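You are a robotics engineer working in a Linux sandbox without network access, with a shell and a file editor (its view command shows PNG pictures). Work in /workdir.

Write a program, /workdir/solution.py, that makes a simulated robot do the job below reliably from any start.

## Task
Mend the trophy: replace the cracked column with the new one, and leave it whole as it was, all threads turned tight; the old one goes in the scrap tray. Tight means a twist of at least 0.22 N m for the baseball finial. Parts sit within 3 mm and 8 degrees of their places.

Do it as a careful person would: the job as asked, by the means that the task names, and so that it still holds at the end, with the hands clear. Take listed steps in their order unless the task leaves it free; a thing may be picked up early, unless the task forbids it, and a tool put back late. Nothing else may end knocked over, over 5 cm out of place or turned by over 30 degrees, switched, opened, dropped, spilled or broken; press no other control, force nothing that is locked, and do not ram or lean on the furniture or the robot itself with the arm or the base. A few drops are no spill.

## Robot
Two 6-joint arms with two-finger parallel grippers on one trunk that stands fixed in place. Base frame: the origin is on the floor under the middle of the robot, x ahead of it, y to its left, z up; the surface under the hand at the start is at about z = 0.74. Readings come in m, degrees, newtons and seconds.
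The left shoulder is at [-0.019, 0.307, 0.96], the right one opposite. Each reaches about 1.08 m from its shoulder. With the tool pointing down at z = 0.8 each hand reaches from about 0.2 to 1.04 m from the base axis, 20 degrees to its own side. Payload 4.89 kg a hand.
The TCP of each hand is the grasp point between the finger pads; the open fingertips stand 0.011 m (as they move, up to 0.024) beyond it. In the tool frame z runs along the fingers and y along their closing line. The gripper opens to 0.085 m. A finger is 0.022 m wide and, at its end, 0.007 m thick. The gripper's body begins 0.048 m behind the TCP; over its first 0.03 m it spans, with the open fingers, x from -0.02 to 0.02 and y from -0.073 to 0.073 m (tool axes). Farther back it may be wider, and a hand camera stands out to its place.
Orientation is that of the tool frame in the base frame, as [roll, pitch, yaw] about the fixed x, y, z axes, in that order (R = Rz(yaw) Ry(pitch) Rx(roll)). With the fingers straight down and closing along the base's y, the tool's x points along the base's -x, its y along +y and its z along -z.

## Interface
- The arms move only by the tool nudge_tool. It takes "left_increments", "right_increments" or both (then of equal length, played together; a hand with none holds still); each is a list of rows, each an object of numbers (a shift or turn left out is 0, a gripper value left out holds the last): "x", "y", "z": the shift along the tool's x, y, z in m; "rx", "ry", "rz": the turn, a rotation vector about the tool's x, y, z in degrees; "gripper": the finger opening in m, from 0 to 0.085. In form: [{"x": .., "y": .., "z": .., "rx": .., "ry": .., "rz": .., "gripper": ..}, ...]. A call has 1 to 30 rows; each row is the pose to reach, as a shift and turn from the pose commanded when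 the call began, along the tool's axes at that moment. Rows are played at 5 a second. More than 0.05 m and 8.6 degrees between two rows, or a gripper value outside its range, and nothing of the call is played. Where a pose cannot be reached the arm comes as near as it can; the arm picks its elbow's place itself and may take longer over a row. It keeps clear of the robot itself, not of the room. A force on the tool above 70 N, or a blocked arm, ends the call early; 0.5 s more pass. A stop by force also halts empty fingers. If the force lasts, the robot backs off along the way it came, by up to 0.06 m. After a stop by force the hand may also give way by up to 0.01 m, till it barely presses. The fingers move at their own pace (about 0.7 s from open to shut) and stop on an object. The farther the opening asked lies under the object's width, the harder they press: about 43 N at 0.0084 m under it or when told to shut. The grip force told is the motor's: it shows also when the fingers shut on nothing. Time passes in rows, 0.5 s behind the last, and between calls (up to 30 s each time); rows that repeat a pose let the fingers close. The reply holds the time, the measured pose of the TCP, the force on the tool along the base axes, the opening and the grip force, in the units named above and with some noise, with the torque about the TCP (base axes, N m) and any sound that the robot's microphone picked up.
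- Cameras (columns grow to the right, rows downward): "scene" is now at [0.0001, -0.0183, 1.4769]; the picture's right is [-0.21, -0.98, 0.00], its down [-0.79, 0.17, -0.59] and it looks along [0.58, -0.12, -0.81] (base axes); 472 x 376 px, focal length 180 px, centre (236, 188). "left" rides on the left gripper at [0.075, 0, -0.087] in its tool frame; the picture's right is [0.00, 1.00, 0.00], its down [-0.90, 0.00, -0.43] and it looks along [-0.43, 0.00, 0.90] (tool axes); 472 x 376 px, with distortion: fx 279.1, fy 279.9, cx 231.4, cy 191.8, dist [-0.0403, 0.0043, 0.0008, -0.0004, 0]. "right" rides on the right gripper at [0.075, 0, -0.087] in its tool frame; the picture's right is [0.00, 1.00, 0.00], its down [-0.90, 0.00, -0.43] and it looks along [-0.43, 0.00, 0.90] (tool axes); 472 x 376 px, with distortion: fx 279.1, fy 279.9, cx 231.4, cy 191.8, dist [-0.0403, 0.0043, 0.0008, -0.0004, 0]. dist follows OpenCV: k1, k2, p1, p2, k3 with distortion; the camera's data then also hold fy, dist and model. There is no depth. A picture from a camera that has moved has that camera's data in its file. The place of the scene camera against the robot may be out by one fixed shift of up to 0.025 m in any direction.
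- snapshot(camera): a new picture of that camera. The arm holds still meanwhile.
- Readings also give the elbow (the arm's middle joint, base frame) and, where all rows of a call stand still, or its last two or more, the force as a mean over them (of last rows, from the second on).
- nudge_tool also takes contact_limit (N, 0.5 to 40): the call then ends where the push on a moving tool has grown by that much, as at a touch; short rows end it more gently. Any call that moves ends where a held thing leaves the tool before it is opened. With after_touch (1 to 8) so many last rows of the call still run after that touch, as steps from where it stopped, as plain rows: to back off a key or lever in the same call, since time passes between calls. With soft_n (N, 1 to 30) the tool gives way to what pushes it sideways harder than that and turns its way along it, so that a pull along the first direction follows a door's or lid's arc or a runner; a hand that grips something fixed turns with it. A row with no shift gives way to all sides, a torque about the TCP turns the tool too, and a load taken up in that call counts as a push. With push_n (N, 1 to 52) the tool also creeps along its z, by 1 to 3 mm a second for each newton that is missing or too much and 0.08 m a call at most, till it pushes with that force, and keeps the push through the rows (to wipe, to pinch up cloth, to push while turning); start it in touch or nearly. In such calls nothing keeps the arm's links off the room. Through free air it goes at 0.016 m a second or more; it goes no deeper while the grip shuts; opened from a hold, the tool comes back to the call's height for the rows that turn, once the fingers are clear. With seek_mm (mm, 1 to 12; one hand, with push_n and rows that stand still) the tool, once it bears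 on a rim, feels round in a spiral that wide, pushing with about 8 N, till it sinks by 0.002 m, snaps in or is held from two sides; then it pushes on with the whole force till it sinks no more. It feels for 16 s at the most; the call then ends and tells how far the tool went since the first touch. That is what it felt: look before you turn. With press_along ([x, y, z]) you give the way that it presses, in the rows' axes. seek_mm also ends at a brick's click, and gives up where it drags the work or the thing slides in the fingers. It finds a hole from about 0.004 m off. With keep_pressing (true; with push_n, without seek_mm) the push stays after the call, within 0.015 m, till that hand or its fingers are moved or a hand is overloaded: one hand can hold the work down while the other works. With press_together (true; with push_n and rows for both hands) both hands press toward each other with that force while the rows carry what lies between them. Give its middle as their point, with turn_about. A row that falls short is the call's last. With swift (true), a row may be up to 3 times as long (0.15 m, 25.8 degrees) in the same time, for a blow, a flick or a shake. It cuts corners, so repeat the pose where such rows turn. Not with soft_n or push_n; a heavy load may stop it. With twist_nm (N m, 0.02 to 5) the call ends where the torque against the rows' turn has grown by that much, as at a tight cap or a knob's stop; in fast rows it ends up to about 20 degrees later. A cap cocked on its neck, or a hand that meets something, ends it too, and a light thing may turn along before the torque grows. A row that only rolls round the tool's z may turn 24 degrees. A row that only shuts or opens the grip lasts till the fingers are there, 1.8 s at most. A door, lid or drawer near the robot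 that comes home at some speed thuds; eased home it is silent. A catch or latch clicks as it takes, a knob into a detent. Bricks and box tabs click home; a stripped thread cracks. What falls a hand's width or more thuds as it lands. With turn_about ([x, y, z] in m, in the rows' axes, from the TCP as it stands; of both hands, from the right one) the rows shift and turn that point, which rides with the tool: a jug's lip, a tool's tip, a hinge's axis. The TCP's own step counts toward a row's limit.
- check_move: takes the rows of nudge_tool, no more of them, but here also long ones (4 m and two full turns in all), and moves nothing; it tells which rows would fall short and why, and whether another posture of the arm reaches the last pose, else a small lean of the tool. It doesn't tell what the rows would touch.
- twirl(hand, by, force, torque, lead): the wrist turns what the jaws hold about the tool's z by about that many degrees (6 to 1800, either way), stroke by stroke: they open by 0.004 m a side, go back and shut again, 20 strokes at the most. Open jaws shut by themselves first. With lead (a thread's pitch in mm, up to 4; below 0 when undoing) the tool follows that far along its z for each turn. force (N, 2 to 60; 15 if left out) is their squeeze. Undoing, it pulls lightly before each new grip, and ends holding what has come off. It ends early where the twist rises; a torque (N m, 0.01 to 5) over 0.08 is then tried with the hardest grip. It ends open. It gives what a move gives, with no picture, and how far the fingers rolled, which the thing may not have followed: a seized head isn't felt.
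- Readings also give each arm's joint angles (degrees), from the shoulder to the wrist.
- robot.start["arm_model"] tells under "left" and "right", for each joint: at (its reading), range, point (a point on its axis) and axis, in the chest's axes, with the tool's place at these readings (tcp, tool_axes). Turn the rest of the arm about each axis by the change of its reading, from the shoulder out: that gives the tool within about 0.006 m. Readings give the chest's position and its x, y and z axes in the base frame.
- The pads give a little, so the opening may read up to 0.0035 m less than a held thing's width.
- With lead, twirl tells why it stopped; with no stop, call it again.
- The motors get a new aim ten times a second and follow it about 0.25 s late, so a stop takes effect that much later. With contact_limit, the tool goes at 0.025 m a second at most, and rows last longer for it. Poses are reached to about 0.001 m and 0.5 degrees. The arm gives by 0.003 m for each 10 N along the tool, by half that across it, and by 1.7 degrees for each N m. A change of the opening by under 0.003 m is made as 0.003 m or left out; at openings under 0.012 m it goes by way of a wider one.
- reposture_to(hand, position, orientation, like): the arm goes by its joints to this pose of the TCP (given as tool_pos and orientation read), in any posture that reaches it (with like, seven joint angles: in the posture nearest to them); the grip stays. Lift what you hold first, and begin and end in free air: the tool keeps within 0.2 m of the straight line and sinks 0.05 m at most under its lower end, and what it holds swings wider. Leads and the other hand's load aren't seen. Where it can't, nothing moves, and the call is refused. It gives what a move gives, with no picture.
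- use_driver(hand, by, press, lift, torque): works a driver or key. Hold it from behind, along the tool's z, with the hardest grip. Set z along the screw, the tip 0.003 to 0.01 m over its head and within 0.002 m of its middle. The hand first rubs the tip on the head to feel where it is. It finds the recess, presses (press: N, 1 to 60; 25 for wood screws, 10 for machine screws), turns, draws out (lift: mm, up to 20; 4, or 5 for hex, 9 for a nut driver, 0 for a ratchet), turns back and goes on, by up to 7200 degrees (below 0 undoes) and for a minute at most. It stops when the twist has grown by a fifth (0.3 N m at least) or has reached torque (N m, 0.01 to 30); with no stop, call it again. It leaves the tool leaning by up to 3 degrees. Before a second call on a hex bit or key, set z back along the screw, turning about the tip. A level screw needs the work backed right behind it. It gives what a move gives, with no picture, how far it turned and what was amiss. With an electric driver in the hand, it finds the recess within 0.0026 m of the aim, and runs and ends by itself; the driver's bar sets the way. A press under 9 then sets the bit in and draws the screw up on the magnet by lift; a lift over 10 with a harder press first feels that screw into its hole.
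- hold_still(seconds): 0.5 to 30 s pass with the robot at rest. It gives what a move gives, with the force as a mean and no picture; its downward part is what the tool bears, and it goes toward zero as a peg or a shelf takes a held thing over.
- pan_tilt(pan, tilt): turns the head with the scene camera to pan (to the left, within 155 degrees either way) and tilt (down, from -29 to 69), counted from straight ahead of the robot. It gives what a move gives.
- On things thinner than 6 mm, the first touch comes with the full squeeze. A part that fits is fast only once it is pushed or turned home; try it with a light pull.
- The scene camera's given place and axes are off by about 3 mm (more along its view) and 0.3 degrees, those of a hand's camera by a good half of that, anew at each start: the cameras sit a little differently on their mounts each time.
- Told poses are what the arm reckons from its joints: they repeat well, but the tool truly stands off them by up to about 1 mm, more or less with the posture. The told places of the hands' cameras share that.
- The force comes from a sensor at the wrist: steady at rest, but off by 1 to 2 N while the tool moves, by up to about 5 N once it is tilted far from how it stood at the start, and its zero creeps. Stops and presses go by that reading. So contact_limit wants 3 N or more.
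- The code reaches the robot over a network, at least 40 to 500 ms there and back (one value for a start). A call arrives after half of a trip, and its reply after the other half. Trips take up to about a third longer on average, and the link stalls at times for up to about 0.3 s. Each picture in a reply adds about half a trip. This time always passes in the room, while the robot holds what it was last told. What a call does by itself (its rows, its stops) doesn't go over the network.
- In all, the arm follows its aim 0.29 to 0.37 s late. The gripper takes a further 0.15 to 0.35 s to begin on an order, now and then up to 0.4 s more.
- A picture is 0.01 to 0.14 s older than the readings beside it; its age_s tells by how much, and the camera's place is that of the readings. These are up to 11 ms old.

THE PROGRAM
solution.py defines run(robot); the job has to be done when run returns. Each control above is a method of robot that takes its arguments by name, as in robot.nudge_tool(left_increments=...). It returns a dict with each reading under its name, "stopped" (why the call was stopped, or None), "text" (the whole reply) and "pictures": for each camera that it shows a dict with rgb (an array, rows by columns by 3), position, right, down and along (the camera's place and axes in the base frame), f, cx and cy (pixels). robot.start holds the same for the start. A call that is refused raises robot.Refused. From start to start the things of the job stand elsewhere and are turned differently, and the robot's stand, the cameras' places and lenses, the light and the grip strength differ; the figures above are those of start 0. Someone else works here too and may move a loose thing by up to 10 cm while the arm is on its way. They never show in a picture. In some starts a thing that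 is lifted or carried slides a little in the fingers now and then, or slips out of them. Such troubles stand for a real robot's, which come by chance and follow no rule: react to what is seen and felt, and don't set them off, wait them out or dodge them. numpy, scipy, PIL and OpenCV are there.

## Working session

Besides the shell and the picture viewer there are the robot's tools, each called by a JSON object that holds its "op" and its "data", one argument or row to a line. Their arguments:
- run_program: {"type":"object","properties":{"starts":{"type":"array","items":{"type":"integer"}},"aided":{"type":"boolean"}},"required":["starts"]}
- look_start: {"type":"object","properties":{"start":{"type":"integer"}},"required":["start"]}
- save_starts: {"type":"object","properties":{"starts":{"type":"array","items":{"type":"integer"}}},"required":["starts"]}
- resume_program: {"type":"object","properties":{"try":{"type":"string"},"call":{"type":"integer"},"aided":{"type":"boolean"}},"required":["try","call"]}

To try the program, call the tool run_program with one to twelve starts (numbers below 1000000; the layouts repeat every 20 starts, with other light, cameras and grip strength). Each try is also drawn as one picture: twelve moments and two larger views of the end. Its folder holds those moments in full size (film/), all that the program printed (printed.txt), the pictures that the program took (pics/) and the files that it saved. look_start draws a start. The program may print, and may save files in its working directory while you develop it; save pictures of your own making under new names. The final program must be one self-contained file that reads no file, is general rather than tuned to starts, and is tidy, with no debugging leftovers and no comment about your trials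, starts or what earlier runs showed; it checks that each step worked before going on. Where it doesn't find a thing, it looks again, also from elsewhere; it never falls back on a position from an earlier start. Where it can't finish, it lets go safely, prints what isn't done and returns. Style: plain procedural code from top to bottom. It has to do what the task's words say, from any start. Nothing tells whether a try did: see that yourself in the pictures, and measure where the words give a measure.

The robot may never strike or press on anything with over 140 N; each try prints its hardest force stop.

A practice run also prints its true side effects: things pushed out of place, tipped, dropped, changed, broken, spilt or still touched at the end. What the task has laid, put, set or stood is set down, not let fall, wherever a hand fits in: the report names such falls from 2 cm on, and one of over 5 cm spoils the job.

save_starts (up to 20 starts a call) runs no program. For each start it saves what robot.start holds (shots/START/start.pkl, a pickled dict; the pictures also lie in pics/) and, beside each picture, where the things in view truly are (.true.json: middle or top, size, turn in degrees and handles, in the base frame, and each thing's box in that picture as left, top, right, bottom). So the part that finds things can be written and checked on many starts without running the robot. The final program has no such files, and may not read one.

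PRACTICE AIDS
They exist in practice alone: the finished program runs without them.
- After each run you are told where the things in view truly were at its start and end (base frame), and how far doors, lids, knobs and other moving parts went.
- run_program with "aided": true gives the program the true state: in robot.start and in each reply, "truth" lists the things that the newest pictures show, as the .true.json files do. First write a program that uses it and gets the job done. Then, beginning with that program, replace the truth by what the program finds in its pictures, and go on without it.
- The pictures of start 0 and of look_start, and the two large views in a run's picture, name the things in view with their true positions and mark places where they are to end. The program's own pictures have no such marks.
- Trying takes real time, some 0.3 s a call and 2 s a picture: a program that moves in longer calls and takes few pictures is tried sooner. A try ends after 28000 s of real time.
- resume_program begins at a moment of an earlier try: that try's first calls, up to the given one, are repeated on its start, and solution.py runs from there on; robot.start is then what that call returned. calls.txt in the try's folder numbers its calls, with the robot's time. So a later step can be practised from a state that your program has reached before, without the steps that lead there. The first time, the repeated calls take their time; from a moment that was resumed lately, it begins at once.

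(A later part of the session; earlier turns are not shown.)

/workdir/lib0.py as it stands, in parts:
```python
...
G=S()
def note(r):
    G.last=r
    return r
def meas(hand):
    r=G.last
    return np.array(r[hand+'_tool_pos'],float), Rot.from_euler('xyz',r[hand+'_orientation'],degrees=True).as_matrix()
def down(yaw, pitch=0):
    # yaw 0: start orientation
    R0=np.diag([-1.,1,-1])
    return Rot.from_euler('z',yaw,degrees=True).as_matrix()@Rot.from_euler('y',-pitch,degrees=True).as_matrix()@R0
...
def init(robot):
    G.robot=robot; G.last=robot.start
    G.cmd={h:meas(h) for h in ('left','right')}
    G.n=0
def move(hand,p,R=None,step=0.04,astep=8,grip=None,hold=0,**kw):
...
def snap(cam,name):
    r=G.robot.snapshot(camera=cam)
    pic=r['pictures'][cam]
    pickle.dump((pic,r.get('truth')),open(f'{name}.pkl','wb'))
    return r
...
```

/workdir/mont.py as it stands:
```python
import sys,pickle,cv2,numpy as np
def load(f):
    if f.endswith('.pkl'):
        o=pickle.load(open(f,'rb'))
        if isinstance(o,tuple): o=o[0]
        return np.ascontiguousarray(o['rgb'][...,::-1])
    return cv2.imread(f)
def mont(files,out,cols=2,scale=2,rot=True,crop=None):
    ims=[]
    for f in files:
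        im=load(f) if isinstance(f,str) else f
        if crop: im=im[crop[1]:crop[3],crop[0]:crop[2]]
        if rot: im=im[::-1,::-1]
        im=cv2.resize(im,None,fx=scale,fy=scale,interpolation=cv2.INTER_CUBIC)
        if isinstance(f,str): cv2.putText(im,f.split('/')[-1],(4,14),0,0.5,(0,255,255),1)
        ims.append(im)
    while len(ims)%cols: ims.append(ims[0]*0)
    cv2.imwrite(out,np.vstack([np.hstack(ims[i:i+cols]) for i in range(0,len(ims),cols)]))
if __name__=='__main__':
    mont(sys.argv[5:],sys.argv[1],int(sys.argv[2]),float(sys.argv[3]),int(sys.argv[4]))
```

{"op": "run_program", "data": {
  "starts": [0],
  "aided": true
}}

```text
start 0: the program ran to its end; ended at 138 s after 17 calls; force stops 0; side effects: none; picture: runs/003_start0/film.png
truly, at the start (base frame, m): trophy base middle [0.503, -0.18, 0.849], turned -67.0 degrees; new column middle [0.511, -0.433, 0.775], turned 19.0 degrees; column ring middle [0.503, -0.18, 0.853], turned -67.0 degrees; marble disc middle [0.503, -0.18, 0.866], turned -67.0 degrees; cup riser middle [0.503, -0.18, 0.886], turned -67.0 degrees; trophy urn middle [0.503, -0.18, 0.923], turned -67.0 degrees; baseball finial middle [0.503, -0.18, 0.971], turned -67.0 degrees; cracked column middle [0.503, -0.18, 0.812], turned -67.0 degrees; scrap top [0.46, 0.19, 0.744], turned -90.0 degrees
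truly, at the end (base frame, m): trophy base middle [0.503, -0.18, 0.849], turned -67.0 degrees; new column middle [0.511, -0.433, 0.775], turned 19.0 degrees; column ring middle [0.503, -0.18, 0.853], turned -67.0 degrees; marble disc middle [0.503, -0.18, 0.866], turned -67.0 degrees; cup riser middle [0.503, -0.18, 0.886], turned -67.0 degrees; trophy urn middle [0.503, -0.18, 0.923], turned -67.0 degrees; baseball finial middle [0.503, -0.18, 0.975], turned -68.0 degrees; cracked column middle [0.503, -0.18, 0.812], turned -67.0 degrees; scrap top [0.46, 0.19, 0.744], turned -90.0 degrees; trophy leaflet middle [0.766, -0.281, 0.873], turned -86.0 degrees; scrap tray middle [0.46, 0.19, 0.755], turned -90.0 degrees
ool_pos: [0.5017, -0.1795, 0.9839]
right_orientation: [-179.4, 0.4, 179.7]
right_force: [0.0, -0.5, 0.6]
right_mean force: [-0.35, -0.26, 0.66]
right_wrist_torque: [0.08, 0.0, 0.0]
right_gripper_width: 0.0505
right_grip_force: 0.1
fingers rolled: -360.0
strokes: 4
['stopped', 'text', 'clock', 'left_tool_pos', 'left_orientation', 'left_force', 'left_mean force', 'left_wrist_torque', 'left_gripper_width', 'left_grip_force', 'left_joint angles', 'left_elbow', 'right_tool_pos', 'right_orientation', 'right_force', 'right_mean force', 'right_wrist_torque', 'right_gripper_width', 'right_grip_force', 'right_joint angles', 'right_elbow', 'chest position', 'chest axes', 'head pan, tilt', 'fingers rolled', 'strokes', 'truth', 'pictures']
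     trophy base [0.503, -0.18, 0.849] -67.0 0
     new column [0.511, -0.433, 0.775] 19.0 0
     column ring [0.503, -0.18, 0.853] -67.0 0
     marble disc [0.503, -0.18, 0.866] -67.0 0
     cup riser [0.503, -0.18, 0.886] -67.0 0
     trophy urn [0.503, -0.18, 0.923] -67.0 0
     baseball finial [0.503, -0.18, 0.974] -68.0 0
     cracked column [0.503, -0.18, 0.812] -67.0 0
     scrap None -90.0 None
     trophy leaflet [0.766, -0.281, 0.873] -86.0 0
     scrap tray [0.46, 0.19, 0.755] -90.0 0
clock: 137.8
right_tool_pos: [0.5025, -0.1794, 0.9861]
right_orientation: [-179.2, 0.3, 179.7]
right_force: [-0.2, -0.7, -0.1]
right_mean force: [-0.09, -0.59, -0.29]
right_wrist_torque: [0.1, -0.02, 0.0]
right_gripper_width: 0.0505
right_grip_force: 0.0
fingers rolled: -360.0
strokes: 4
['stopped', 'text', 'clock', 'left_tool_pos', 'left_orientation', 'left_force', 'left_mean force', 'left_wrist_torque', 'left_gripper_width', 'left_grip_force', 'left_joint angles', 'left_elbow', 'right_tool_pos', 'right_orientation', 'right_force', 'right_mean force', 'right_wrist_torque', 'right_gripper_width', 'right_grip_force', 'right_joint angles', 'right_elbow', 'chest position', 'chest axes', 'head pan, tilt', 'fingers rolled', 'strokes', 'truth', 'pictures']
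     trophy base [0.503, -0.18, 0.849] -67.0 0
     new column [0.511, -0.433, 0.775] 19.0 0
     column ring [0.503, -0.18, 0.853] -67.0 0
     marble disc [0.503, -0.18, 0.866] -67.0 0
     cup riser [0.503, -0.18, 0.886] -67.0 0
     trophy urn [0.503, -0.18, 0.923] -67.0 0
     baseball finial [0.503, -0.18, 0.975] -68.0 0
     cracked column [0.503, -0.18, 0.812] -67.0 0
     scrap None -90.0 None
     trophy leaflet [0.766, -0.281, 0.873] -86.0 0
     scrap tray [0.46, 0.19, 0.755] -90.0 0
```

```bash
cd /workdir; cat $(ls -d runs/* | tail -1)/printed.txt
```

```text
move left [0.4  0.15 1.2 ] -> [0.4001 0.1502 1.2004] ang 0.2 F [-0.3, -0.8, 0.1] T [0.13, -0.05, 0.02] w 0.0853 0.1 stop None t 1.6 []
move left [ 0.4817 -0.0295  1.0906] -> [ 0.4821 -0.0292  1.0909] ang 0.36 F [-0.1, -0.4, -0.3] T [-0.03, -0.01, 0.04] w 0.0853 0.1 stop None t 4.6 []
move left [ 0.4817 -0.0595  0.9906] -> [ 0.4812 -0.0593  0.9902] ang 0.23 F [0.4, 0.0, 0.2] T [0.0, 0.04, -0.01] w 0.0853 0.0 stop None t 6.1 []
     trophy base [0.503, -0.18, 0.849] -67.0 0
     new column [0.511, -0.433, 0.775] 19.0 0
     column ring [0.503, -0.18, 0.853] -67.0 0
     marble disc [0.503, -0.18, 0.866] -67.0 0
     cup riser [0.503, -0.18, 0.886] -67.0 0
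     trophy urn [0.503, -0.18, 0.923] -67.0 0
     baseball finial [0.503, -0.18, 0.971] -67.0 0
     cracked column [0.503, -0.18, 0.812] -67.0 0
     scrap None -90.0 None
     scrap tray [0.46, 0.19, 0.755] -90.0 0
     trophy leaflet [0.766, -0.281, 0.873] -86.0 0
move right [ 0.503 -0.18   1.06 ] -> [ 0.5026 -0.1801  1.0598] ang 0.1 F [-0.6, -0.2, 0.1] T [0.04, -0.09, -0.01] w 0.0605 0.1 stop None t 8.5 []
move right [ 0.503 -0.18   0.98 ] -> [ 0.5027 -0.1798  0.98  ] ang 0.1 F [-0.4, 0.0, 0.9] T [0.0, -0.05, 0.02] w 0.0605 0.0 stop None t 10.7 []
move right [ 0.503 -0.18   0.98 ] -> [ 0.5026 -0.1795  0.9804] ang 0.1 F [-0.6, 2.4, 0.7] T [-0.06, -0.09, 0.03] w 0.0343 42.2 stop None t 13.5 []
     trophy base [0.503, -0.18, 0.849] -67.0 0
     new column [0.511, -0.433, 0.775] 19.0 0
     column ring [0.503, -0.18, 0.853] -67.0 0
     marble disc [0.503, -0.18, 0.866] -67.0 0
     cup riser [0.503, -0.18, 0.886] -67.0 0
     trophy urn [0.503, -0.18, 0.923] -67.0 0
     baseball finial [0.503, -0.18, 0.971] -67.0 0
     cracked column [0.503, -0.18, 0.812] -67.0 0
     scrap None -90.0 None
     trophy leaflet [0.766, -0.281, 0.873] -86.0 0
     scrap tray [0.46, 0.19, 0.755] -90.0 0
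clock: 53.7
right_tool_pos: [0.5026, -0.1795, 0.9824]
right_orientation: [-179.3, 0.3, 179.9]
right_force: [-1.1, -0.4, 0.7]
right_mean force: [-0.76, -0.17, 0.62]
right_wrist_torque: [0.05, -0.15, 0.01]
right_gripper_width: 0.0505
right_grip_force: 0.1
fingers rolled: -360.0
strokes: 4
['stopped', 'text', 'clock', 'left_tool_pos', 'left_orientation', 'left_force', 'left_mean force', 'left_wrist_torque', 'left_gripper_width', 'left_grip_force', 'left_joint angles', 'left_elbow', 'right_tool_pos', 'right_orientation', 'right_force', 'right_mean force', 'right_wrist_torque', 'right_gripper_width', 'right_grip_force', 'right_joint angles', 'right_elbow', 'chest position', 'chest axes', 'head pan, tilt', 'fingers rolled', 'strokes', 'truth', 'pictures']
     trophy base [0.503, -0.18, 0.849] -67.0 0
     new column [0.511, -0.433, 0.775] 19.0 0
     column ring [0.503, -0.18, 0.853] -67.0 0
     marble disc [0.503, -0.18, 0.866] -67.0 0
     cup riser [0.503, -0.18, 0.886] -67.0 0
     trophy urn [0.503, -0.18, 0.923] -67.0 0
     baseball finial [0.503, -0.18, 0.972] -67.0 0
     cracked column [0.503, -0.18, 0.812] -67.0 0
     scrap None -90.0 None
     trophy leaflet [0.766, -0.281, 0.873] -86.0 0
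     scrap tray [0.46, 0.19, 0.755] -90.0 0
clock: 95.9
right_tool_pos: [0.5017, -0.1795, 0.9839]
right_orientation: [-179.4, 0.4, 179.7]
right_force: [0.0, -0.5, 0.6]
right_mean force: [-0.35, -0.26, 0.66]
right_wrist_torque: [0.08, 0.0, 0.0]
right_gripper_width: 0.0505
right_grip_force: 0.1
fingers rolled: -360.0
strokes: 4
['stopped', 'text', 'clock', 'left_tool_pos', 'left_orientation', 'left_force', 'left_mean force', 'left_wrist_torque', 'left_gripper_width', 'left_grip_force', 'left_joint angles', 'left_elbow', 'right_tool_pos', 'right_orientation', 'right_force', 'right_mean force', 'right_wrist_torque', 'right_gripper_width', 'right_grip_force', 'right_joint angles', 'right_elbow', 'chest position', 'chest axes', 'head pan, tilt', 'fingers rolled', 'strokes', 'truth', 'pictures']
     trophy base [0.503, -0.18, 0.849] -67.0 0
     new column [0.511, -0.433, 0.775] 19.0 0
     column ring [0.503, -0.18, 0.853] -67.0 0
     marble disc [0.503, -0.18, 0.866] -67.0 0
     cup riser [0.503, -0.18, 0.886] -67.0 0
     trophy urn [0.503, -0.18, 0.923] -67.0 0
     baseball finial [0.503, -0.18, 0.974] -68.0 0
     cracked column [0.503, -0.18, 0.812] -67.0 0
     scrap None -90.0 None
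     trophy leaflet [0.766, -0.281, 0.873] -86.0 0
     scrap tray [0.46, 0.19, 0.755] -90.0 0
clock: 137.8
right_tool_pos: [0.5025, -0.1794, 0.9861]
right_orientation: [-179.2, 0.3, 179.7]
right_force: [-0.2, -0.7, -0.1]
right_mean force: [-0.09, -0.59, -0.29]
right_wrist_torque: [0.1, -0.02, 0.0]
right_gripper_width: 0.0505
right_grip_force: 0.0
fingers rolled: -360.0
strokes: 4
['stopped', 'text', 'clock', 'left_tool_pos', 'left_orientation', 'left_force', 'left_mean force', 'left_wrist_torque', 'left_gripper_width', 'left_grip_force', 'left_joint angles', 'left_elbow', 'right_tool_pos', 'right_orientation', 'right_force', 'right_mean force', 'right_wrist_torque', 'right_gripper_width', 'right_grip_force', 'right_joint angles', 'right_elbow', 'chest position', 'chest axes', 'head pan, tilt', 'fingers rolled', 'strokes', 'truth', 'pictures']
     trophy base [0.503, -0.18, 0.849] -67.0 0
     new column [0.511, -0.433, 0.775] 19.0 0
     column ring [0.503, -0.18, 0.853] -67.0 0
     marble disc [0.503, -0.18, 0.866] -67.0 0
     cup riser [0.503, -0.18, 0.886] -67.0 0
     trophy urn [0.503, -0.18, 0.923] -67.0 0
     baseball finial [0.503, -0.18, 0.975] -68.0 0
     cracked column [0.503, -0.18, 0.812] -67.0 0
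     scrap None -90.0 None
     trophy leaflet [0.766, -0.281, 0.873] -86.0 0
     scrap tray [0.46, 0.19, 0.755] -90.0 0
```

```bash
cd /workdir; ls -la --time-style=full-iso runs/003_start0 runs/002_start0 | cut -c24-; cat runs/003_start0/calls.txt; python3 mont.py my/a.png 3 1.3 1 runs/003_start0/l[014].pkl runs/003_start0/r?.pkl
```

```text
t   4096 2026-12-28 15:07:02.007579987 +0000 .
t   4096 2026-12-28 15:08:48.075575456 +0000 ..
t    367 1970-01-01 00:00:00.000000000 +0000 calls.txt
t   4096 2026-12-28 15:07:01.999579987 +0000 film
t 867117 1970-01-01 00:00:00.000000000 +0000 film.png
t 534304 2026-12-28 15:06:16.684662513 +0000 leaf0.pkl
t 534304 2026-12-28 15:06:21.506222254 +0000 leaf1.pkl
t 534304 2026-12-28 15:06:25.702995850 +0000 leaf2.pkl
t 534428 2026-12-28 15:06:31.836407182 +0000 leaf3.pkl
t 534304 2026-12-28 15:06:36.706638403 +0000 leaf4.pkl
t   4096 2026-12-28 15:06:52.858320756 +0000 pics
t   3074 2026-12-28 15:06:51.243580447 +0000 printed.txt
t 534304 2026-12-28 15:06:45.441318247 +0000 side0.pkl
t 534304 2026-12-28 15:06:48.727841060 +0000 side1.pkl
t 534428 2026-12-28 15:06:52.867302846 +0000 side2.pkl
t   3312 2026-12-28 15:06:02.023469456 +0000 solution.py



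t   4096 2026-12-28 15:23:33.615537625 +0000 .
t   4096 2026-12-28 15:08:48.075575456 +0000 ..
t    313 1970-01-01 00:00:00.000000000 +0000 calls.txt
t   4096 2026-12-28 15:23:33.603537625 +0000 film
t 943322 1970-01-01 00:00:00.000000000 +0000 film.png
t 534428 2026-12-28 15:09:03.888008644 +0000 l0.pkl
t 534428 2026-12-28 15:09:28.860956667 +0000 l1.pkl
t 534428 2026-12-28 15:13:55.891562306 +0000 l2.pkl
t 534428 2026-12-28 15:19:06.436284989 +0000 l3.pkl
t 534428 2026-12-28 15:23:01.643887457 +0000 l4.pkl
t   4096 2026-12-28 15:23:01.634979387 +0000 pics
t   5649 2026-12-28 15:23:01.643887457 +0000 printed.txt
t 534428 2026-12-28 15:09:08.777503939 +0000 r0.pkl
t 534428 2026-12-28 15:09:13.686300747 +0000 r1.pkl
t 534428 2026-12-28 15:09:26.494607098 +0000 r2.pkl
t   3279 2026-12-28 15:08:48.081174392 +0000 solution.py
1 1.6 s nudge_tool
2 4.6 s nudge_tool
3 6.1 s nudge_tool
4 6.3 s snapshot
5 8.5 s nudge_tool
6 8.7 s snapshot
7 10.7 s nudge_tool
8 10.9 s snapshot
9 13.5 s nudge_tool
10 13.7 s snapshot
11 14.0 s snapshot
12 53.7 s twirl
13 53.9 s snapshot
14 95.9 s twirl
15 96.1 s snapshot
16 137.8 s twirl
17 138.0 s snapshot
```

View /workdir/my/a.png

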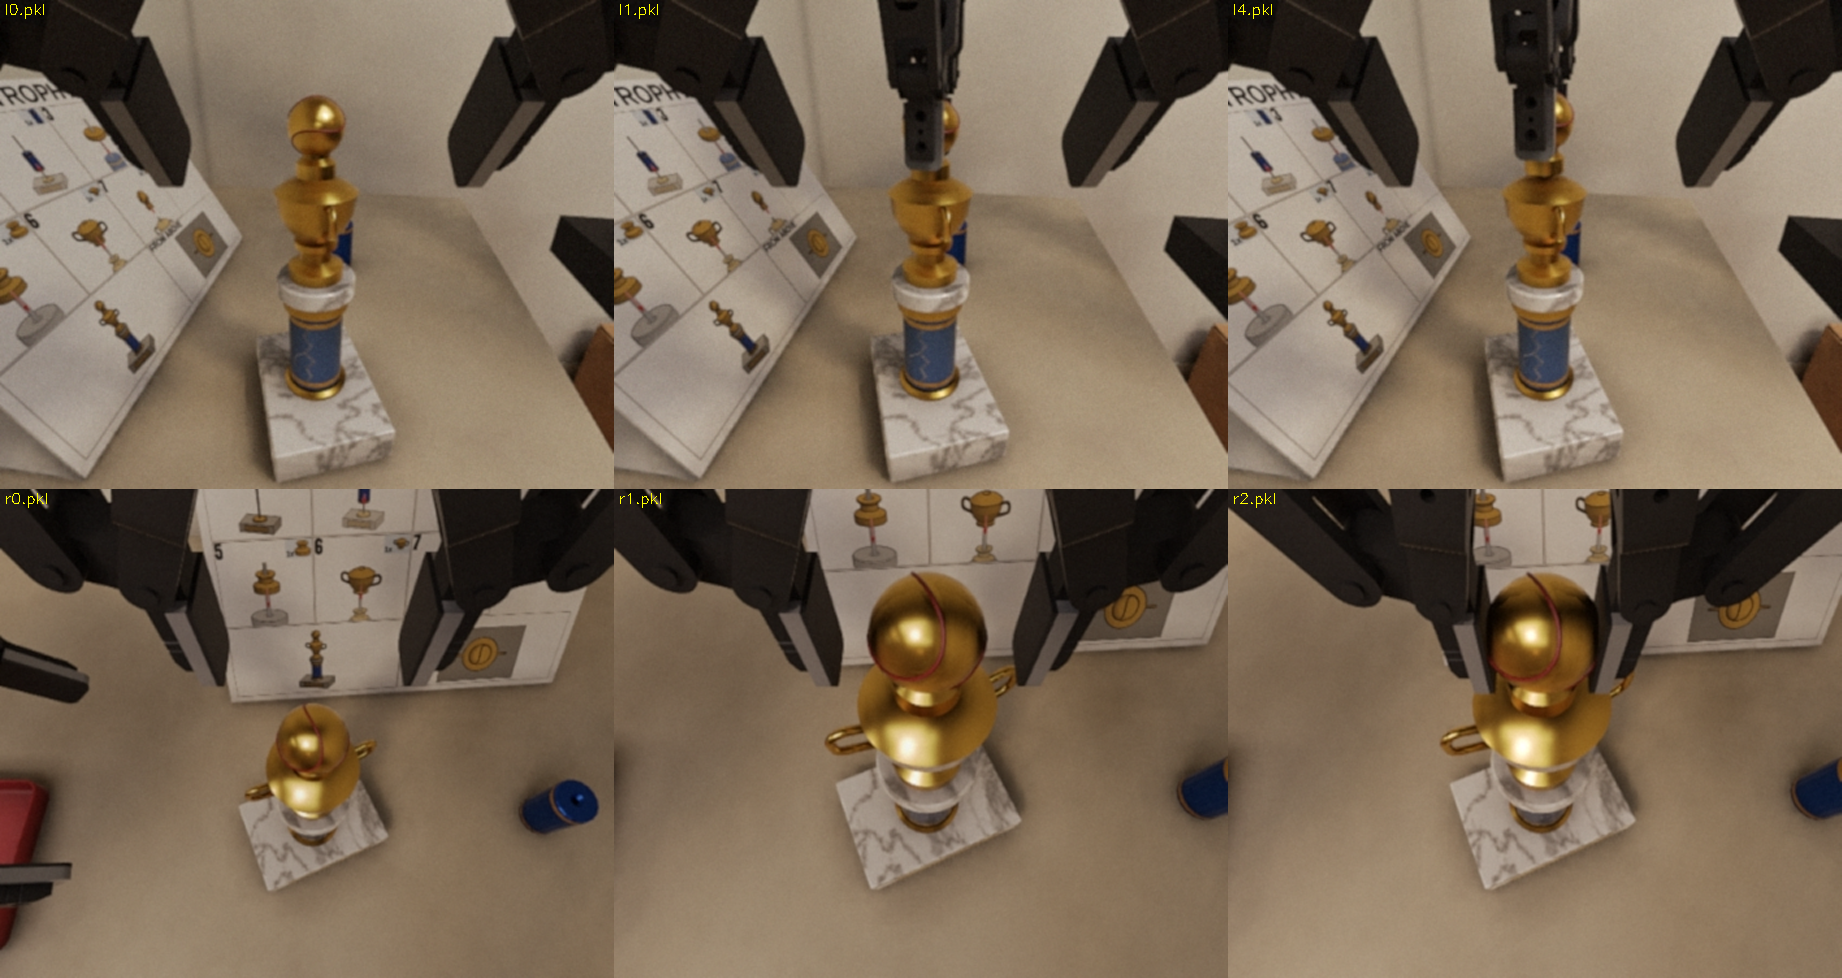

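```bash
cd /workdir; cat >> lib0.py <<'EOF'
import time, os
def brief(r,hand='right'):
    print('   t',r['clock'],'p',r[hand+'_tool_pos'],r[hand+'_orientation'],'F',r[hand+'_force'],r.get(hand+'_mean force'),'T',r[hand+'_wrist_torque'],'w',r[hand+'_gripper_width'],r[hand+'_grip_force'],'j7',r[hand+'_joint angles'][6],'stop',r['stopped'],'real',round(time.time()%10000,1))
    for l in r['text'].split('\n'):
        if not l.startswith(('chest','head','left_','right_','clock')): print('      |',l)
def tr(r,names=None):
    for t in r.get('truth',[]):
        if names is None or any(n in t['name'] for n in names): print('    ',t['name'],t.get('centre'),t.get('yaw'),t.get('tilt'))
def truth(r,name):
    for t in r.get('truth',[]):
        if t['name']==name: return t
def raw(hand,rows,**kw):
    r=note(G.robot.nudge_tool(**{hand+'_increments':rows},**kw))
    p,R=G.cmd[hand]; l=rows[-1]
    G.cmd[hand]=(p+R@np.array([l.get(k,0) for k in 'xyz']),R@Rot.from_rotvec([l.get(k,0) for k in ('rx','ry','rz')],degrees=True).as_matrix())
    if r['stopped']: G.cmd[hand]=meas(hand)
    brief(r,hand)
    return r
def roll_rows(a,z=0,step=23.5):
    n=int(np.ceil(abs(a)/step))
    return [dict(rz=a*(i+1)/n,z=z*(i+1)/n) for i in range(n)]
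EOF
cat > explore3.py <<'EOF'
def run(robot):
    init(robot)
    T=np.array(truth(robot.start,'baseball finial')['centre'])
    move('left',[0.4,0.25,1.2])
    move('right',[T[0],T[1],1.06],down(0),grip=0.05)
    j=G.last['right_joint angles'][6]
    raw('right',roll_rows(165-j))
    move('right',[T[0],T[1],0.98],step=0.03)
    raw('right',[dict(gripper=0.025)]*2)
    for k in range(2):
        try:
            r=raw('right',roll_rows(-330,-0.0012))
        except robot.Refused as e:
            print('refused',e)
            r=raw('right',roll_rows(-330))
        tr(r,['base','urn','finial'])
        r=raw('right',[dict(gripper=0.044)]+roll_rows(330)+[dict(rz=330,gripper=0.025)])
        tr(r,['base','urn','finial'])
    tr(snap('scene','s'))
EOF
cat lib0.py explore3.py > solution.py
```

```text
(no output)
```

{"op": "run_program", "data": {
  "starts": [1,2,3,4],
  "aided": true
}}

```text
start 1: the program ran to its end; ended at 29 s after 10 calls; force stops 0; side effects: bt ball is still touched; picture: runs/004_start1/film.png
truly, at the start (base frame, m): trophy base middle [0.313, -0.101, 0.849], turned -121.0 degrees; new column middle [0.529, -0.001, 0.775], turned -43.0 degrees; marble disc middle [0.313, -0.101, 0.866], turned -121.0 degrees; cup riser middle [0.313, -0.101, 0.886], turned -121.0 degrees; trophy urn middle [0.313, -0.101, 0.923], turned -121.0 degrees; baseball finial middle [0.313, -0.101, 0.971], turned -121.0 degrees; cracked column middle [0.313, -0.101, 0.812], turned -121.0 degrees; scrap top [0.41, 0.24, 0.744], turned -90.0 degrees; trophy leaflet middle [0.737, -0.2, 0.873], turned -110.0 degrees
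truly, at the end (base frame, m): trophy base middle [0.313, -0.101, 0.849], turned -121.0 degrees; new column middle [0.529, -0.001, 0.775], turned -43.0 degrees; marble disc middle [0.313, -0.101, 0.866], turned -121.0 degrees; cup riser middle [0.313, -0.101, 0.886], turned -121.0 degrees; trophy urn middle [0.313, -0.101, 0.923], turned -121.0 degrees; baseball finial middle [0.313, -0.101, 0.973], turned 179.0 degrees; cracked column middle [0.313, -0.101, 0.812], turned -121.0 degrees; scrap top [0.41, 0.24, 0.744], turned -90.0 degrees; scrap tray middle [0.41, 0.24, 0.755], turned -90.0 degrees
 []
   t 6.2 p [0.313, -0.1009, 1.0597] [-179.9, 0.0, 47.5] F [-0.1, 0.4, 0.4] None T [-0.05, -0.01, 0.0] w 0.0504 0.0 j7 164.8 stop None real 1590.9
      | right joints allow a turn about the tool's z of: [10.0, -340.0]
move right [ 0.313 -0.101  0.98 ] -> [ 0.3125 -0.101   0.9799] ang 0.17 F [-0.3, -0.3, 0.6] T [0.06, -0.05, 0.01] w 0.0504 0.1 stop None t 7.5 []
   t 9.6 p [0.3129, -0.1013, 0.98] [-179.9, 0.1, 47.6] F [0.0, -1.3, 1.0] [0.43, -0.62, 0.87] T [0.29, 0.18, -0.13] w 0.0341 30.8 j7 164.7 stop None real 1604.5
      | right joints allow a turn about the tool's z of: [10.0, -340.0]
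   t 13.4 p [0.3128, -0.1011, 0.9811] [-179.9, -0.1, 17.4] F [0.3, -0.2, 0.0] None T [-0.01, 0.02, -0.04] w 0.0341 30.3 j7 -165.1 stop None real 1644.8
      | right joints allow a turn about the tool's z of: [340.0, -10.0]
     trophy base [0.313, -0.101, 0.849] -121.0 0
     trophy urn [0.313, -0.101, 0.923] -121.0 0
     baseball finial [0.313, -0.101, 0.972] -151.0 0
   t 19.4 p [0.3129, -0.1013, 0.9812] [-179.9, 0.0, 47.3] F [0.1, 0.3, -0.2] None T [-0.05, -0.01, 0.0] w 0.0341 30.0 j7 165.0 stop None real 1675.9
      | right joints allow a turn about the tool's z of: [10.0, -340.0]
     trophy base [0.313, -0.101, 0.849] -121.0 0
     trophy urn [0.313, -0.101, 0.923] -121.0 0
     baseball finial [0.313, -0.101, 0.972] -151.0 0
   t 23.1 p [0.3127, -0.101, 0.9823] [-179.9, -0.1, 17.6] F [0.7, -0.5, 0.8] None T [-0.01, 0.07, -0.03] w 0.0341 29.9 j7 -165.2 stop None real 1713.2
      | right joints allow a turn about the tool's z of: [340.0, -10.0]
     trophy base [0.313, -0.101, 0.849] -121.0 0
     trophy urn [0.313, -0.101, 0.923] -121.0 0
     baseball finial [0.313, -0.101, 0.973] 179.0 0
   t 28.8 p [0.3128, -0.1011, 0.9825] [-179.9, 0.0, 47.6] F [0.0, -0.7, 0.0] None T [0.11, 0.0, 0.0] w 0.0343 30.4 j7 164.7 stop None real 1734.1
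      | right joints allow a turn about the tool's z of: [10.0, -340.0]
     trophy base [0.313, -0.101, 0.849] -121.0 0
     trophy urn [0.313, -0.101, 0.923] -121.0 0
     baseball finial [0.313, -0.101, 0.973] 179.0 0
     trophy base [0.313, -0.101, 0.849] -121.0 0
     new column [0.529, -0.001, 0.775] -43.0 0
     marble disc [0.313, -0.101, 0.866] -121.0 0
     cup riser [0.313, -0.101, 0.886] -121.0 0
     trophy urn [0.313, -0.101, 0.923] -121.0 0
     baseball finial [0.313, -0.101, 0.973] 179.0 0
     cracked column [0.313, -0.101, 0.812] -121.0 0
     scrap None -90.0 None
     scrap tray [0.41, 0.24, 0.755] -90.0 0

start 2: the program ran to its end; ended at 29 s after 10 calls; force stops 0; side effects: bt ball is still touched; picture: runs/004_start2/film.png
truly, at the start (base frame, m): trophy base middle [0.504, -0.028, 0.849], turned -77.0 degrees; new column middle [0.396, -0.395, 0.775], turned 83.0 degrees; column ring middle [0.504, -0.028, 0.853], turned -77.0 degrees; marble disc middle [0.504, -0.028, 0.866], turned -77.0 degrees; cup riser middle [0.504, -0.028, 0.886], turned -77.0 degrees; trophy urn middle [0.504, -0.028, 0.923], turned -77.0 degrees; baseball finial middle [0.504, -0.028, 0.971], turned -77.0 degrees; cracked column middle [0.504, -0.028, 0.812], turned -77.0 degrees; scrap top [0.41, 0.24, 0.744], turned -90.0 degrees; trophy leaflet middle [0.723, -0.085, 0.873], turned -95.0 degrees
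truly, at the end (base frame, m): trophy base middle [0.504, -0.028, 0.849], turned -77.0 degrees; new column middle [0.396, -0.395, 0.775], turned 83.0 degrees; column ring middle [0.504, -0.028, 0.853], turned -77.0 degrees; marble disc middle [0.504, -0.028, 0.866], turned -77.0 degrees; cup riser middle [0.504, -0.028, 0.886], turned -77.0 degrees; trophy urn middle [0.504, -0.028, 0.923], turned -77.0 degrees; baseball finial middle [0.504, -0.028, 0.973], turned -137.0 degrees; cracked column middle [0.504, -0.028, 0.812], turned -77.0 degrees; scrap top [0.41, 0.24, 0.744], turned -90.0 degrees; trophy leaflet middle [0.723, -0.085, 0.873], turned -95.0 degrees; scrap tray middle [0.41, 0.24, 0.755], turned -90.0 degrees
, -0.1, 0.0] w 0.0504 0.0 j7 164.9 stop None real 1590.9
      | right joints allow a turn about the tool's z of: [10.0, -340.0]
move right [ 0.504 -0.028  0.98 ] -> [ 0.5046 -0.0272  0.9799] ang 0.24 F [-0.4, -0.5, -0.1] T [0.06, -0.05, 0.01] w 0.0504 0.0 stop None t 6.6 []
   t 8.9 p [0.5048, -0.0273, 0.98] [-179.8, 0.0, 43.6] F [-0.5, 0.6, 1.1] [-0.24, -0.51, -0.13] T [-0.37, -0.17, 0.15] w 0.034 41.5 j7 164.7 stop None real 1604.6
      | right joints allow a turn about the tool's z of: [10.0, -340.0]
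   t 12.7 p [0.5047, -0.0282, 0.981] [-179.8, -0.1, 13.6] F [1.8, -1.4, -0.6] None T [0.31, -0.16, -0.03] w 0.034 40.8 j7 -165.3 stop None real 1644.7
      | right joints allow a turn about the tool's z of: [340.0, -10.0]
     trophy base [0.504, -0.028, 0.849] -77.0 0
     trophy urn [0.504, -0.028, 0.923] -77.0 0
     baseball finial [0.503, -0.028, 0.972] -107.0 0
   t 18.7 p [0.504, -0.0279, 0.9814] [-179.8, 0.0, 43.5] F [0.1, -0.8, 0.4] None T [0.17, 0.15, -0.03] w 0.0336 40.9 j7 164.8 stop None real 1678.9
      | right joints allow a turn about the tool's z of: [10.0, -340.0]
     trophy base [0.504, -0.028, 0.849] -77.0 0
     trophy urn [0.504, -0.028, 0.923] -77.0 0
     baseball finial [0.504, -0.028, 0.972] -107.0 0
   t 22.4 p [0.5044, -0.0281, 0.9826] [-179.8, 0.0, 13.7] F [-1.2, -3.6, 0.2] None T [0.05, -0.06, -0.04] w 0.0336 40.6 j7 -165.4 stop None real 1715.2
      | right joints allow a turn about the tool's z of: [340.0, -10.0]
     trophy base [0.504, -0.028, 0.849] -77.0 0
     trophy urn [0.504, -0.028, 0.923] -77.0 0
     baseball finial [0.504, -0.028, 0.973] -137.0 0
   t 28.5 p [0.5042, -0.0281, 0.9824] [179.8, 0.0, 43.6] F [0.6, -0.5, -0.3] None T [0.04, 0.06, -0.03] w 0.0349 40.6 j7 164.8 stop None real 1740.3
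      | right joints allow a turn about the tool's z of: [10.0, -340.0]
     trophy base [0.504, -0.028, 0.849] -77.0 0
     trophy urn [0.504, -0.028, 0.923] -77.0 0
     baseball finial [0.504, -0.028, 0.973] -137.0 0
     trophy base [0.504, -0.028, 0.849] -77.0 0
     new column [0.396, -0.395, 0.775] 83.0 0
     column ring [0.504, -0.028, 0.853] -77.0 0
     marble disc [0.504, -0.028, 0.866] -77.0 0
     cup riser [0.504, -0.028, 0.886] -77.0 0
     trophy urn [0.504, -0.028, 0.923] -77.0 0
     baseball finial [0.504, -0.028, 0.973] -137.0 0
     cracked column [0.504, -0.028, 0.812] -77.0 0
     scrap None -90.0 None
     trophy leaflet [0.723, -0.085, 0.873] -95.0 0
     scrap tray [0.41, 0.24, 0.755] -90.0 0

start 3: the program ran to its end; ended at 31 s after 10 calls; force stops 0; side effects: bt ball is still touched; picture: runs/004_start3/film.png
truly, at the start (base frame, m): trophy base middle [0.453, -0.159, 0.849], turned -98.0 degrees; new column middle [0.353, -0.371, 0.775], turned -22.0 degrees; column ring middle [0.453, -0.159, 0.853], turned -98.0 degrees; marble disc middle [0.453, -0.159, 0.866], turned -98.0 degrees; cup riser middle [0.453, -0.159, 0.886], turned -98.0 degrees; trophy urn middle [0.453, -0.159, 0.923], turned -98.0 degrees; baseball finial middle [0.453, -0.159, 0.971], turned -98.0 degrees; cracked column middle [0.453, -0.159, 0.812], turned -98.0 degrees; scrap top [0.41, 0.24, 0.744], turned -90.0 degrees; trophy leaflet middle [0.656, -0.214, 0.873], turned -88.0 degrees
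truly, at the end (base frame, m): trophy base middle [0.453, -0.159, 0.849], turned -98.0 degrees; new column middle [0.353, -0.371, 0.775], turned -22.0 degrees; column ring middle [0.453, -0.159, 0.853], turned -98.0 degrees; marble disc middle [0.453, -0.159, 0.866], turned -98.0 degrees; cup riser middle [0.453, -0.159, 0.886], turned -98.0 degrees; trophy urn middle [0.453, -0.159, 0.923], turned -98.0 degrees; baseball finial middle [0.453, -0.159, 0.973], turned -158.0 degrees; cracked column middle [0.453, -0.159, 0.812], turned -98.0 degrees; scrap top [0.41, 0.24, 0.744], turned -90.0 degrees; trophy leaflet middle [0.656, -0.214, 0.873], turned -88.0 degrees
597] [-179.9, 0.1, 32.0] F [0.1, 0.8, -0.4] None T [-0.1, 0.0, 0.02] w 0.0503 0.1 j7 165.0 stop None real 1593.9
      | right joints allow a turn about the tool's z of: [10.0, -340.0]
move right [ 0.453 -0.159  0.98 ] -> [ 0.4534 -0.1589  0.9798] ang 0.14 F [0.0, 0.2, -0.1] T [-0.05, 0.01, 0.02] w 0.0503 0.1 stop None t 8.2 []
   t 10.8 p [0.4532, -0.1588, 0.9803] [-179.9, 0.0, 32.3] F [0.1, 3.8, 0.0] [-0.18, 2.14, 0.03] T [-0.1, 0.0, 0.01] w 0.0344 42.5 j7 164.8 stop None real 1607.7
      | right joints allow a turn about the tool's z of: [10.0, -340.0]
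   t 14.7 p [0.4534, -0.1587, 0.9817] [-179.9, 0.0, 2.0] F [0.9, 0.5, 0.2] None T [0.0, 0.14, -0.02] w 0.0344 41.4 j7 -164.9 stop None real 1649.5
      | right joints allow a turn about the tool's z of: [340.0, -10.0]
     trophy base [0.453, -0.159, 0.849] -98.0 0
     trophy urn [0.453, -0.159, 0.923] -98.0 0
     baseball finial [0.453, -0.159, 0.972] -129.0 0
   t 20.2 p [0.4532, -0.1589, 0.9816] [-179.8, 0.0, 32.0] F [0.5, -0.1, 0.0] None T [0.03, 0.11, 0.0] w 0.034 38.2 j7 165.0 stop None real 1676.8
      | right joints allow a turn about the tool's z of: [10.0, -340.0]
     trophy base [0.453, -0.159, 0.849] -98.0 0
     trophy urn [0.453, -0.159, 0.923] -98.0 0
     baseball finial [0.453, -0.159, 0.972] -129.0 0
   t 24.2 p [0.4526, -0.159, 0.9825] [-179.8, -0.1, 2.2] F [-0.3, -0.6, 0.0] None T [0.23, 0.01, -0.02] w 0.034 38.0 j7 -165.2 stop None real 1713.1
      | right joints allow a turn about the tool's z of: [340.0, -10.0]
     trophy base [0.453, -0.159, 0.849] -98.0 0
     trophy urn [0.453, -0.159, 0.923] -98.0 0
     baseball finial [0.453, -0.159, 0.973] -158.0 0
   t 30.5 p [0.4528, -0.1589, 0.9821] [179.8, 0.1, 32.2] F [-0.6, 0.6, -0.1] None T [-0.06, -0.05, 0.03] w 0.034 42.2 j7 165.1 stop None real 1739.7
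      | right joints allow a turn about the tool's z of: [10.0, -340.0]
     trophy base [0.453, -0.159, 0.849] -98.0 0
     trophy urn [0.453, -0.159, 0.923] -98.0 0
     baseball finial [0.453, -0.159, 0.973] -158.0 0
     trophy base [0.453, -0.159, 0.849] -98.0 0
     new column [0.353, -0.371, 0.775] -22.0 0
     column ring [0.453, -0.159, 0.853] -98.0 0
     marble disc [0.453, -0.159, 0.866] -98.0 0
     cup riser [0.453, -0.159, 0.886] -98.0 0
     trophy urn [0.453, -0.159, 0.923] -98.0 0
     baseball finial [0.453, -0.159, 0.973] -158.0 0
     cracked column [0.453, -0.159, 0.812] -98.0 0
     scrap None -90.0 None
     trophy leaflet [0.656, -0.214, 0.873] -88.0 0

start 4: the program ran to its end; ended at 30 s after 10 calls; force stops 0; side effects: bt ball is still touched; picture: runs/004_start4/film.png
truly, at the start (base frame, m): trophy base middle [0.407, -0.303, 0.849], turned -23.0 degrees; new column middle [0.572, -0.429, 0.775], turned 74.0 degrees; column ring middle [0.407, -0.303, 0.853], turned -23.0 degrees; marble disc middle [0.407, -0.303, 0.866], turned -23.0 degrees; cup riser middle [0.407, -0.303, 0.886], turned -23.0 degrees; trophy urn middle [0.407, -0.303, 0.923], turned -23.0 degrees; baseball finial middle [0.407, -0.303, 0.971], turned -23.0 degrees; cracked column middle [0.407, -0.303, 0.812], turned -23.0 degrees; scrap top [0.46, 0.19, 0.744], turned -90.0 degrees
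truly, at the end (base frame, m): trophy base middle [0.406, -0.302, 0.849], turned -15.0 degrees; new column middle [0.572, -0.429, 0.775], turned 74.0 degrees; column ring middle [0.406, -0.302, 0.853], turned -15.0 degrees; marble disc middle [0.406, -0.302, 0.866], turned -15.0 degrees; cup riser middle [0.406, -0.302, 0.886], turned -15.0 degrees; trophy urn middle [0.406, -0.302, 0.923], turned -15.0 degrees; baseball finial middle [0.406, -0.302, 0.973], turned -83.0 degrees; cracked column middle [0.406, -0.302, 0.812], turned -15.0 degrees; scrap top [0.46, 0.19, 0.744], turned -90.0 degrees; trophy leaflet middle [0.77, -0.133, 0.873], turned -106.0 degrees
6] [-179.8, 0.1, 12.3] F [0.2, -0.3, -0.2] None T [0.06, 0.02, 0.0] w 0.0505 0.0 j7 164.8 stop None real 1593.3
      | right joints allow a turn about the tool's z of: [10.0, -340.0]
move right [ 0.407 -0.303  0.98 ] -> [ 0.4064 -0.3024  0.9797] ang 0.28 F [-0.2, -0.3, 0.6] T [0.05, -0.03, 0.02] w 0.0505 0.0 stop None t 7.6 []
   t 9.9 p [0.4067, -0.303, 0.9802] [-179.8, 0.1, 12.6] F [1.8, -1.6, -0.1] [0.32, -1.31, 0.44] T [0.08, -0.01, -0.08] w 0.034 40.2 j7 164.5 stop None real 1605.5
      | right joints allow a turn about the tool's z of: [10.0, -340.0]
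   t 13.6 p [0.406, -0.3028, 0.9817] [180.0, 0.1, -17.4] F [-3.5, -1.3, 1.2] None T [0.11, 0.02, -0.04] w 0.034 40.5 j7 -165.4 stop None real 1648.1
      | right joints allow a turn about the tool's z of: [340.0, -10.0]
     trophy base [0.406, -0.303, 0.85] -18.0 0
     trophy urn [0.406, -0.303, 0.923] -18.0 0
     baseball finial [0.407, -0.303, 0.973] -53.0 0
   t 20.2 p [0.407, -0.3029, 0.9813] [180.0, 0.0, 12.4] F [-0.2, -0.3, 0.0] None T [0.01, -0.05, 0.03] w 0.0343 39.7 j7 164.8 stop None real 1687.6
      | right joints allow a turn about the tool's z of: [10.0, -340.0]
     trophy base [0.405, -0.303, 0.849] -18.0 0
     trophy urn [0.405, -0.303, 0.923] -18.0 0
     baseball finial [0.405, -0.303, 0.972] -53.0 0
   t 23.9 p [0.4079, -0.3021, 0.9826] [180.0, 0.1, -17.2] F [3.3, 0.8, -0.5] None T [0.02, 0.05, -0.03] w 0.0343 39.5 j7 -165.4 stop None real 1722.8
      | right joints allow a turn about the tool's z of: [340.0, -10.0]
     trophy base [0.406, -0.302, 0.849] -15.0 0
     trophy urn [0.406, -0.302, 0.923] -15.0 0
     baseball finial [0.406, -0.302, 0.973] -82.0 0
   t 30.2 p [0.4072, -0.3021, 0.9827] [-179.9, 0.1, 12.5] F [0.5, 1.2, -0.1] None T [0.05, -0.02, 0.01] w 0.0343 40.0 j7 164.8 stop None real 1748.6
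      | right joints allow a turn about the tool's z of: [10.0, -340.0]
     trophy base [0.406, -0.302, 0.849] -15.0 0
     trophy urn [0.406, -0.302, 0.923] -15.0 0
     baseball finial [0.406, -0.302, 0.973] -83.0 0
     trophy base [0.406, -0.302, 0.849] -15.0 0
     new column [0.572, -0.429, 0.775] 74.0 0
     column ring [0.406, -0.302, 0.853] -15.0 0
     marble disc [0.406, -0.302, 0.866] -15.0 0
     cup riser [0.406, -0.302, 0.886] -15.0 0
     trophy urn [0.406, -0.302, 0.923] -15.0 0
     baseball finial [0.406, -0.302, 0.973] -83.0 0
     cracked column [0.406, -0.302, 0.812] -15.0 0
     scrap None -90.0 None
     trophy leaflet [0.77, -0.133, 0.873] -106.0 0
```

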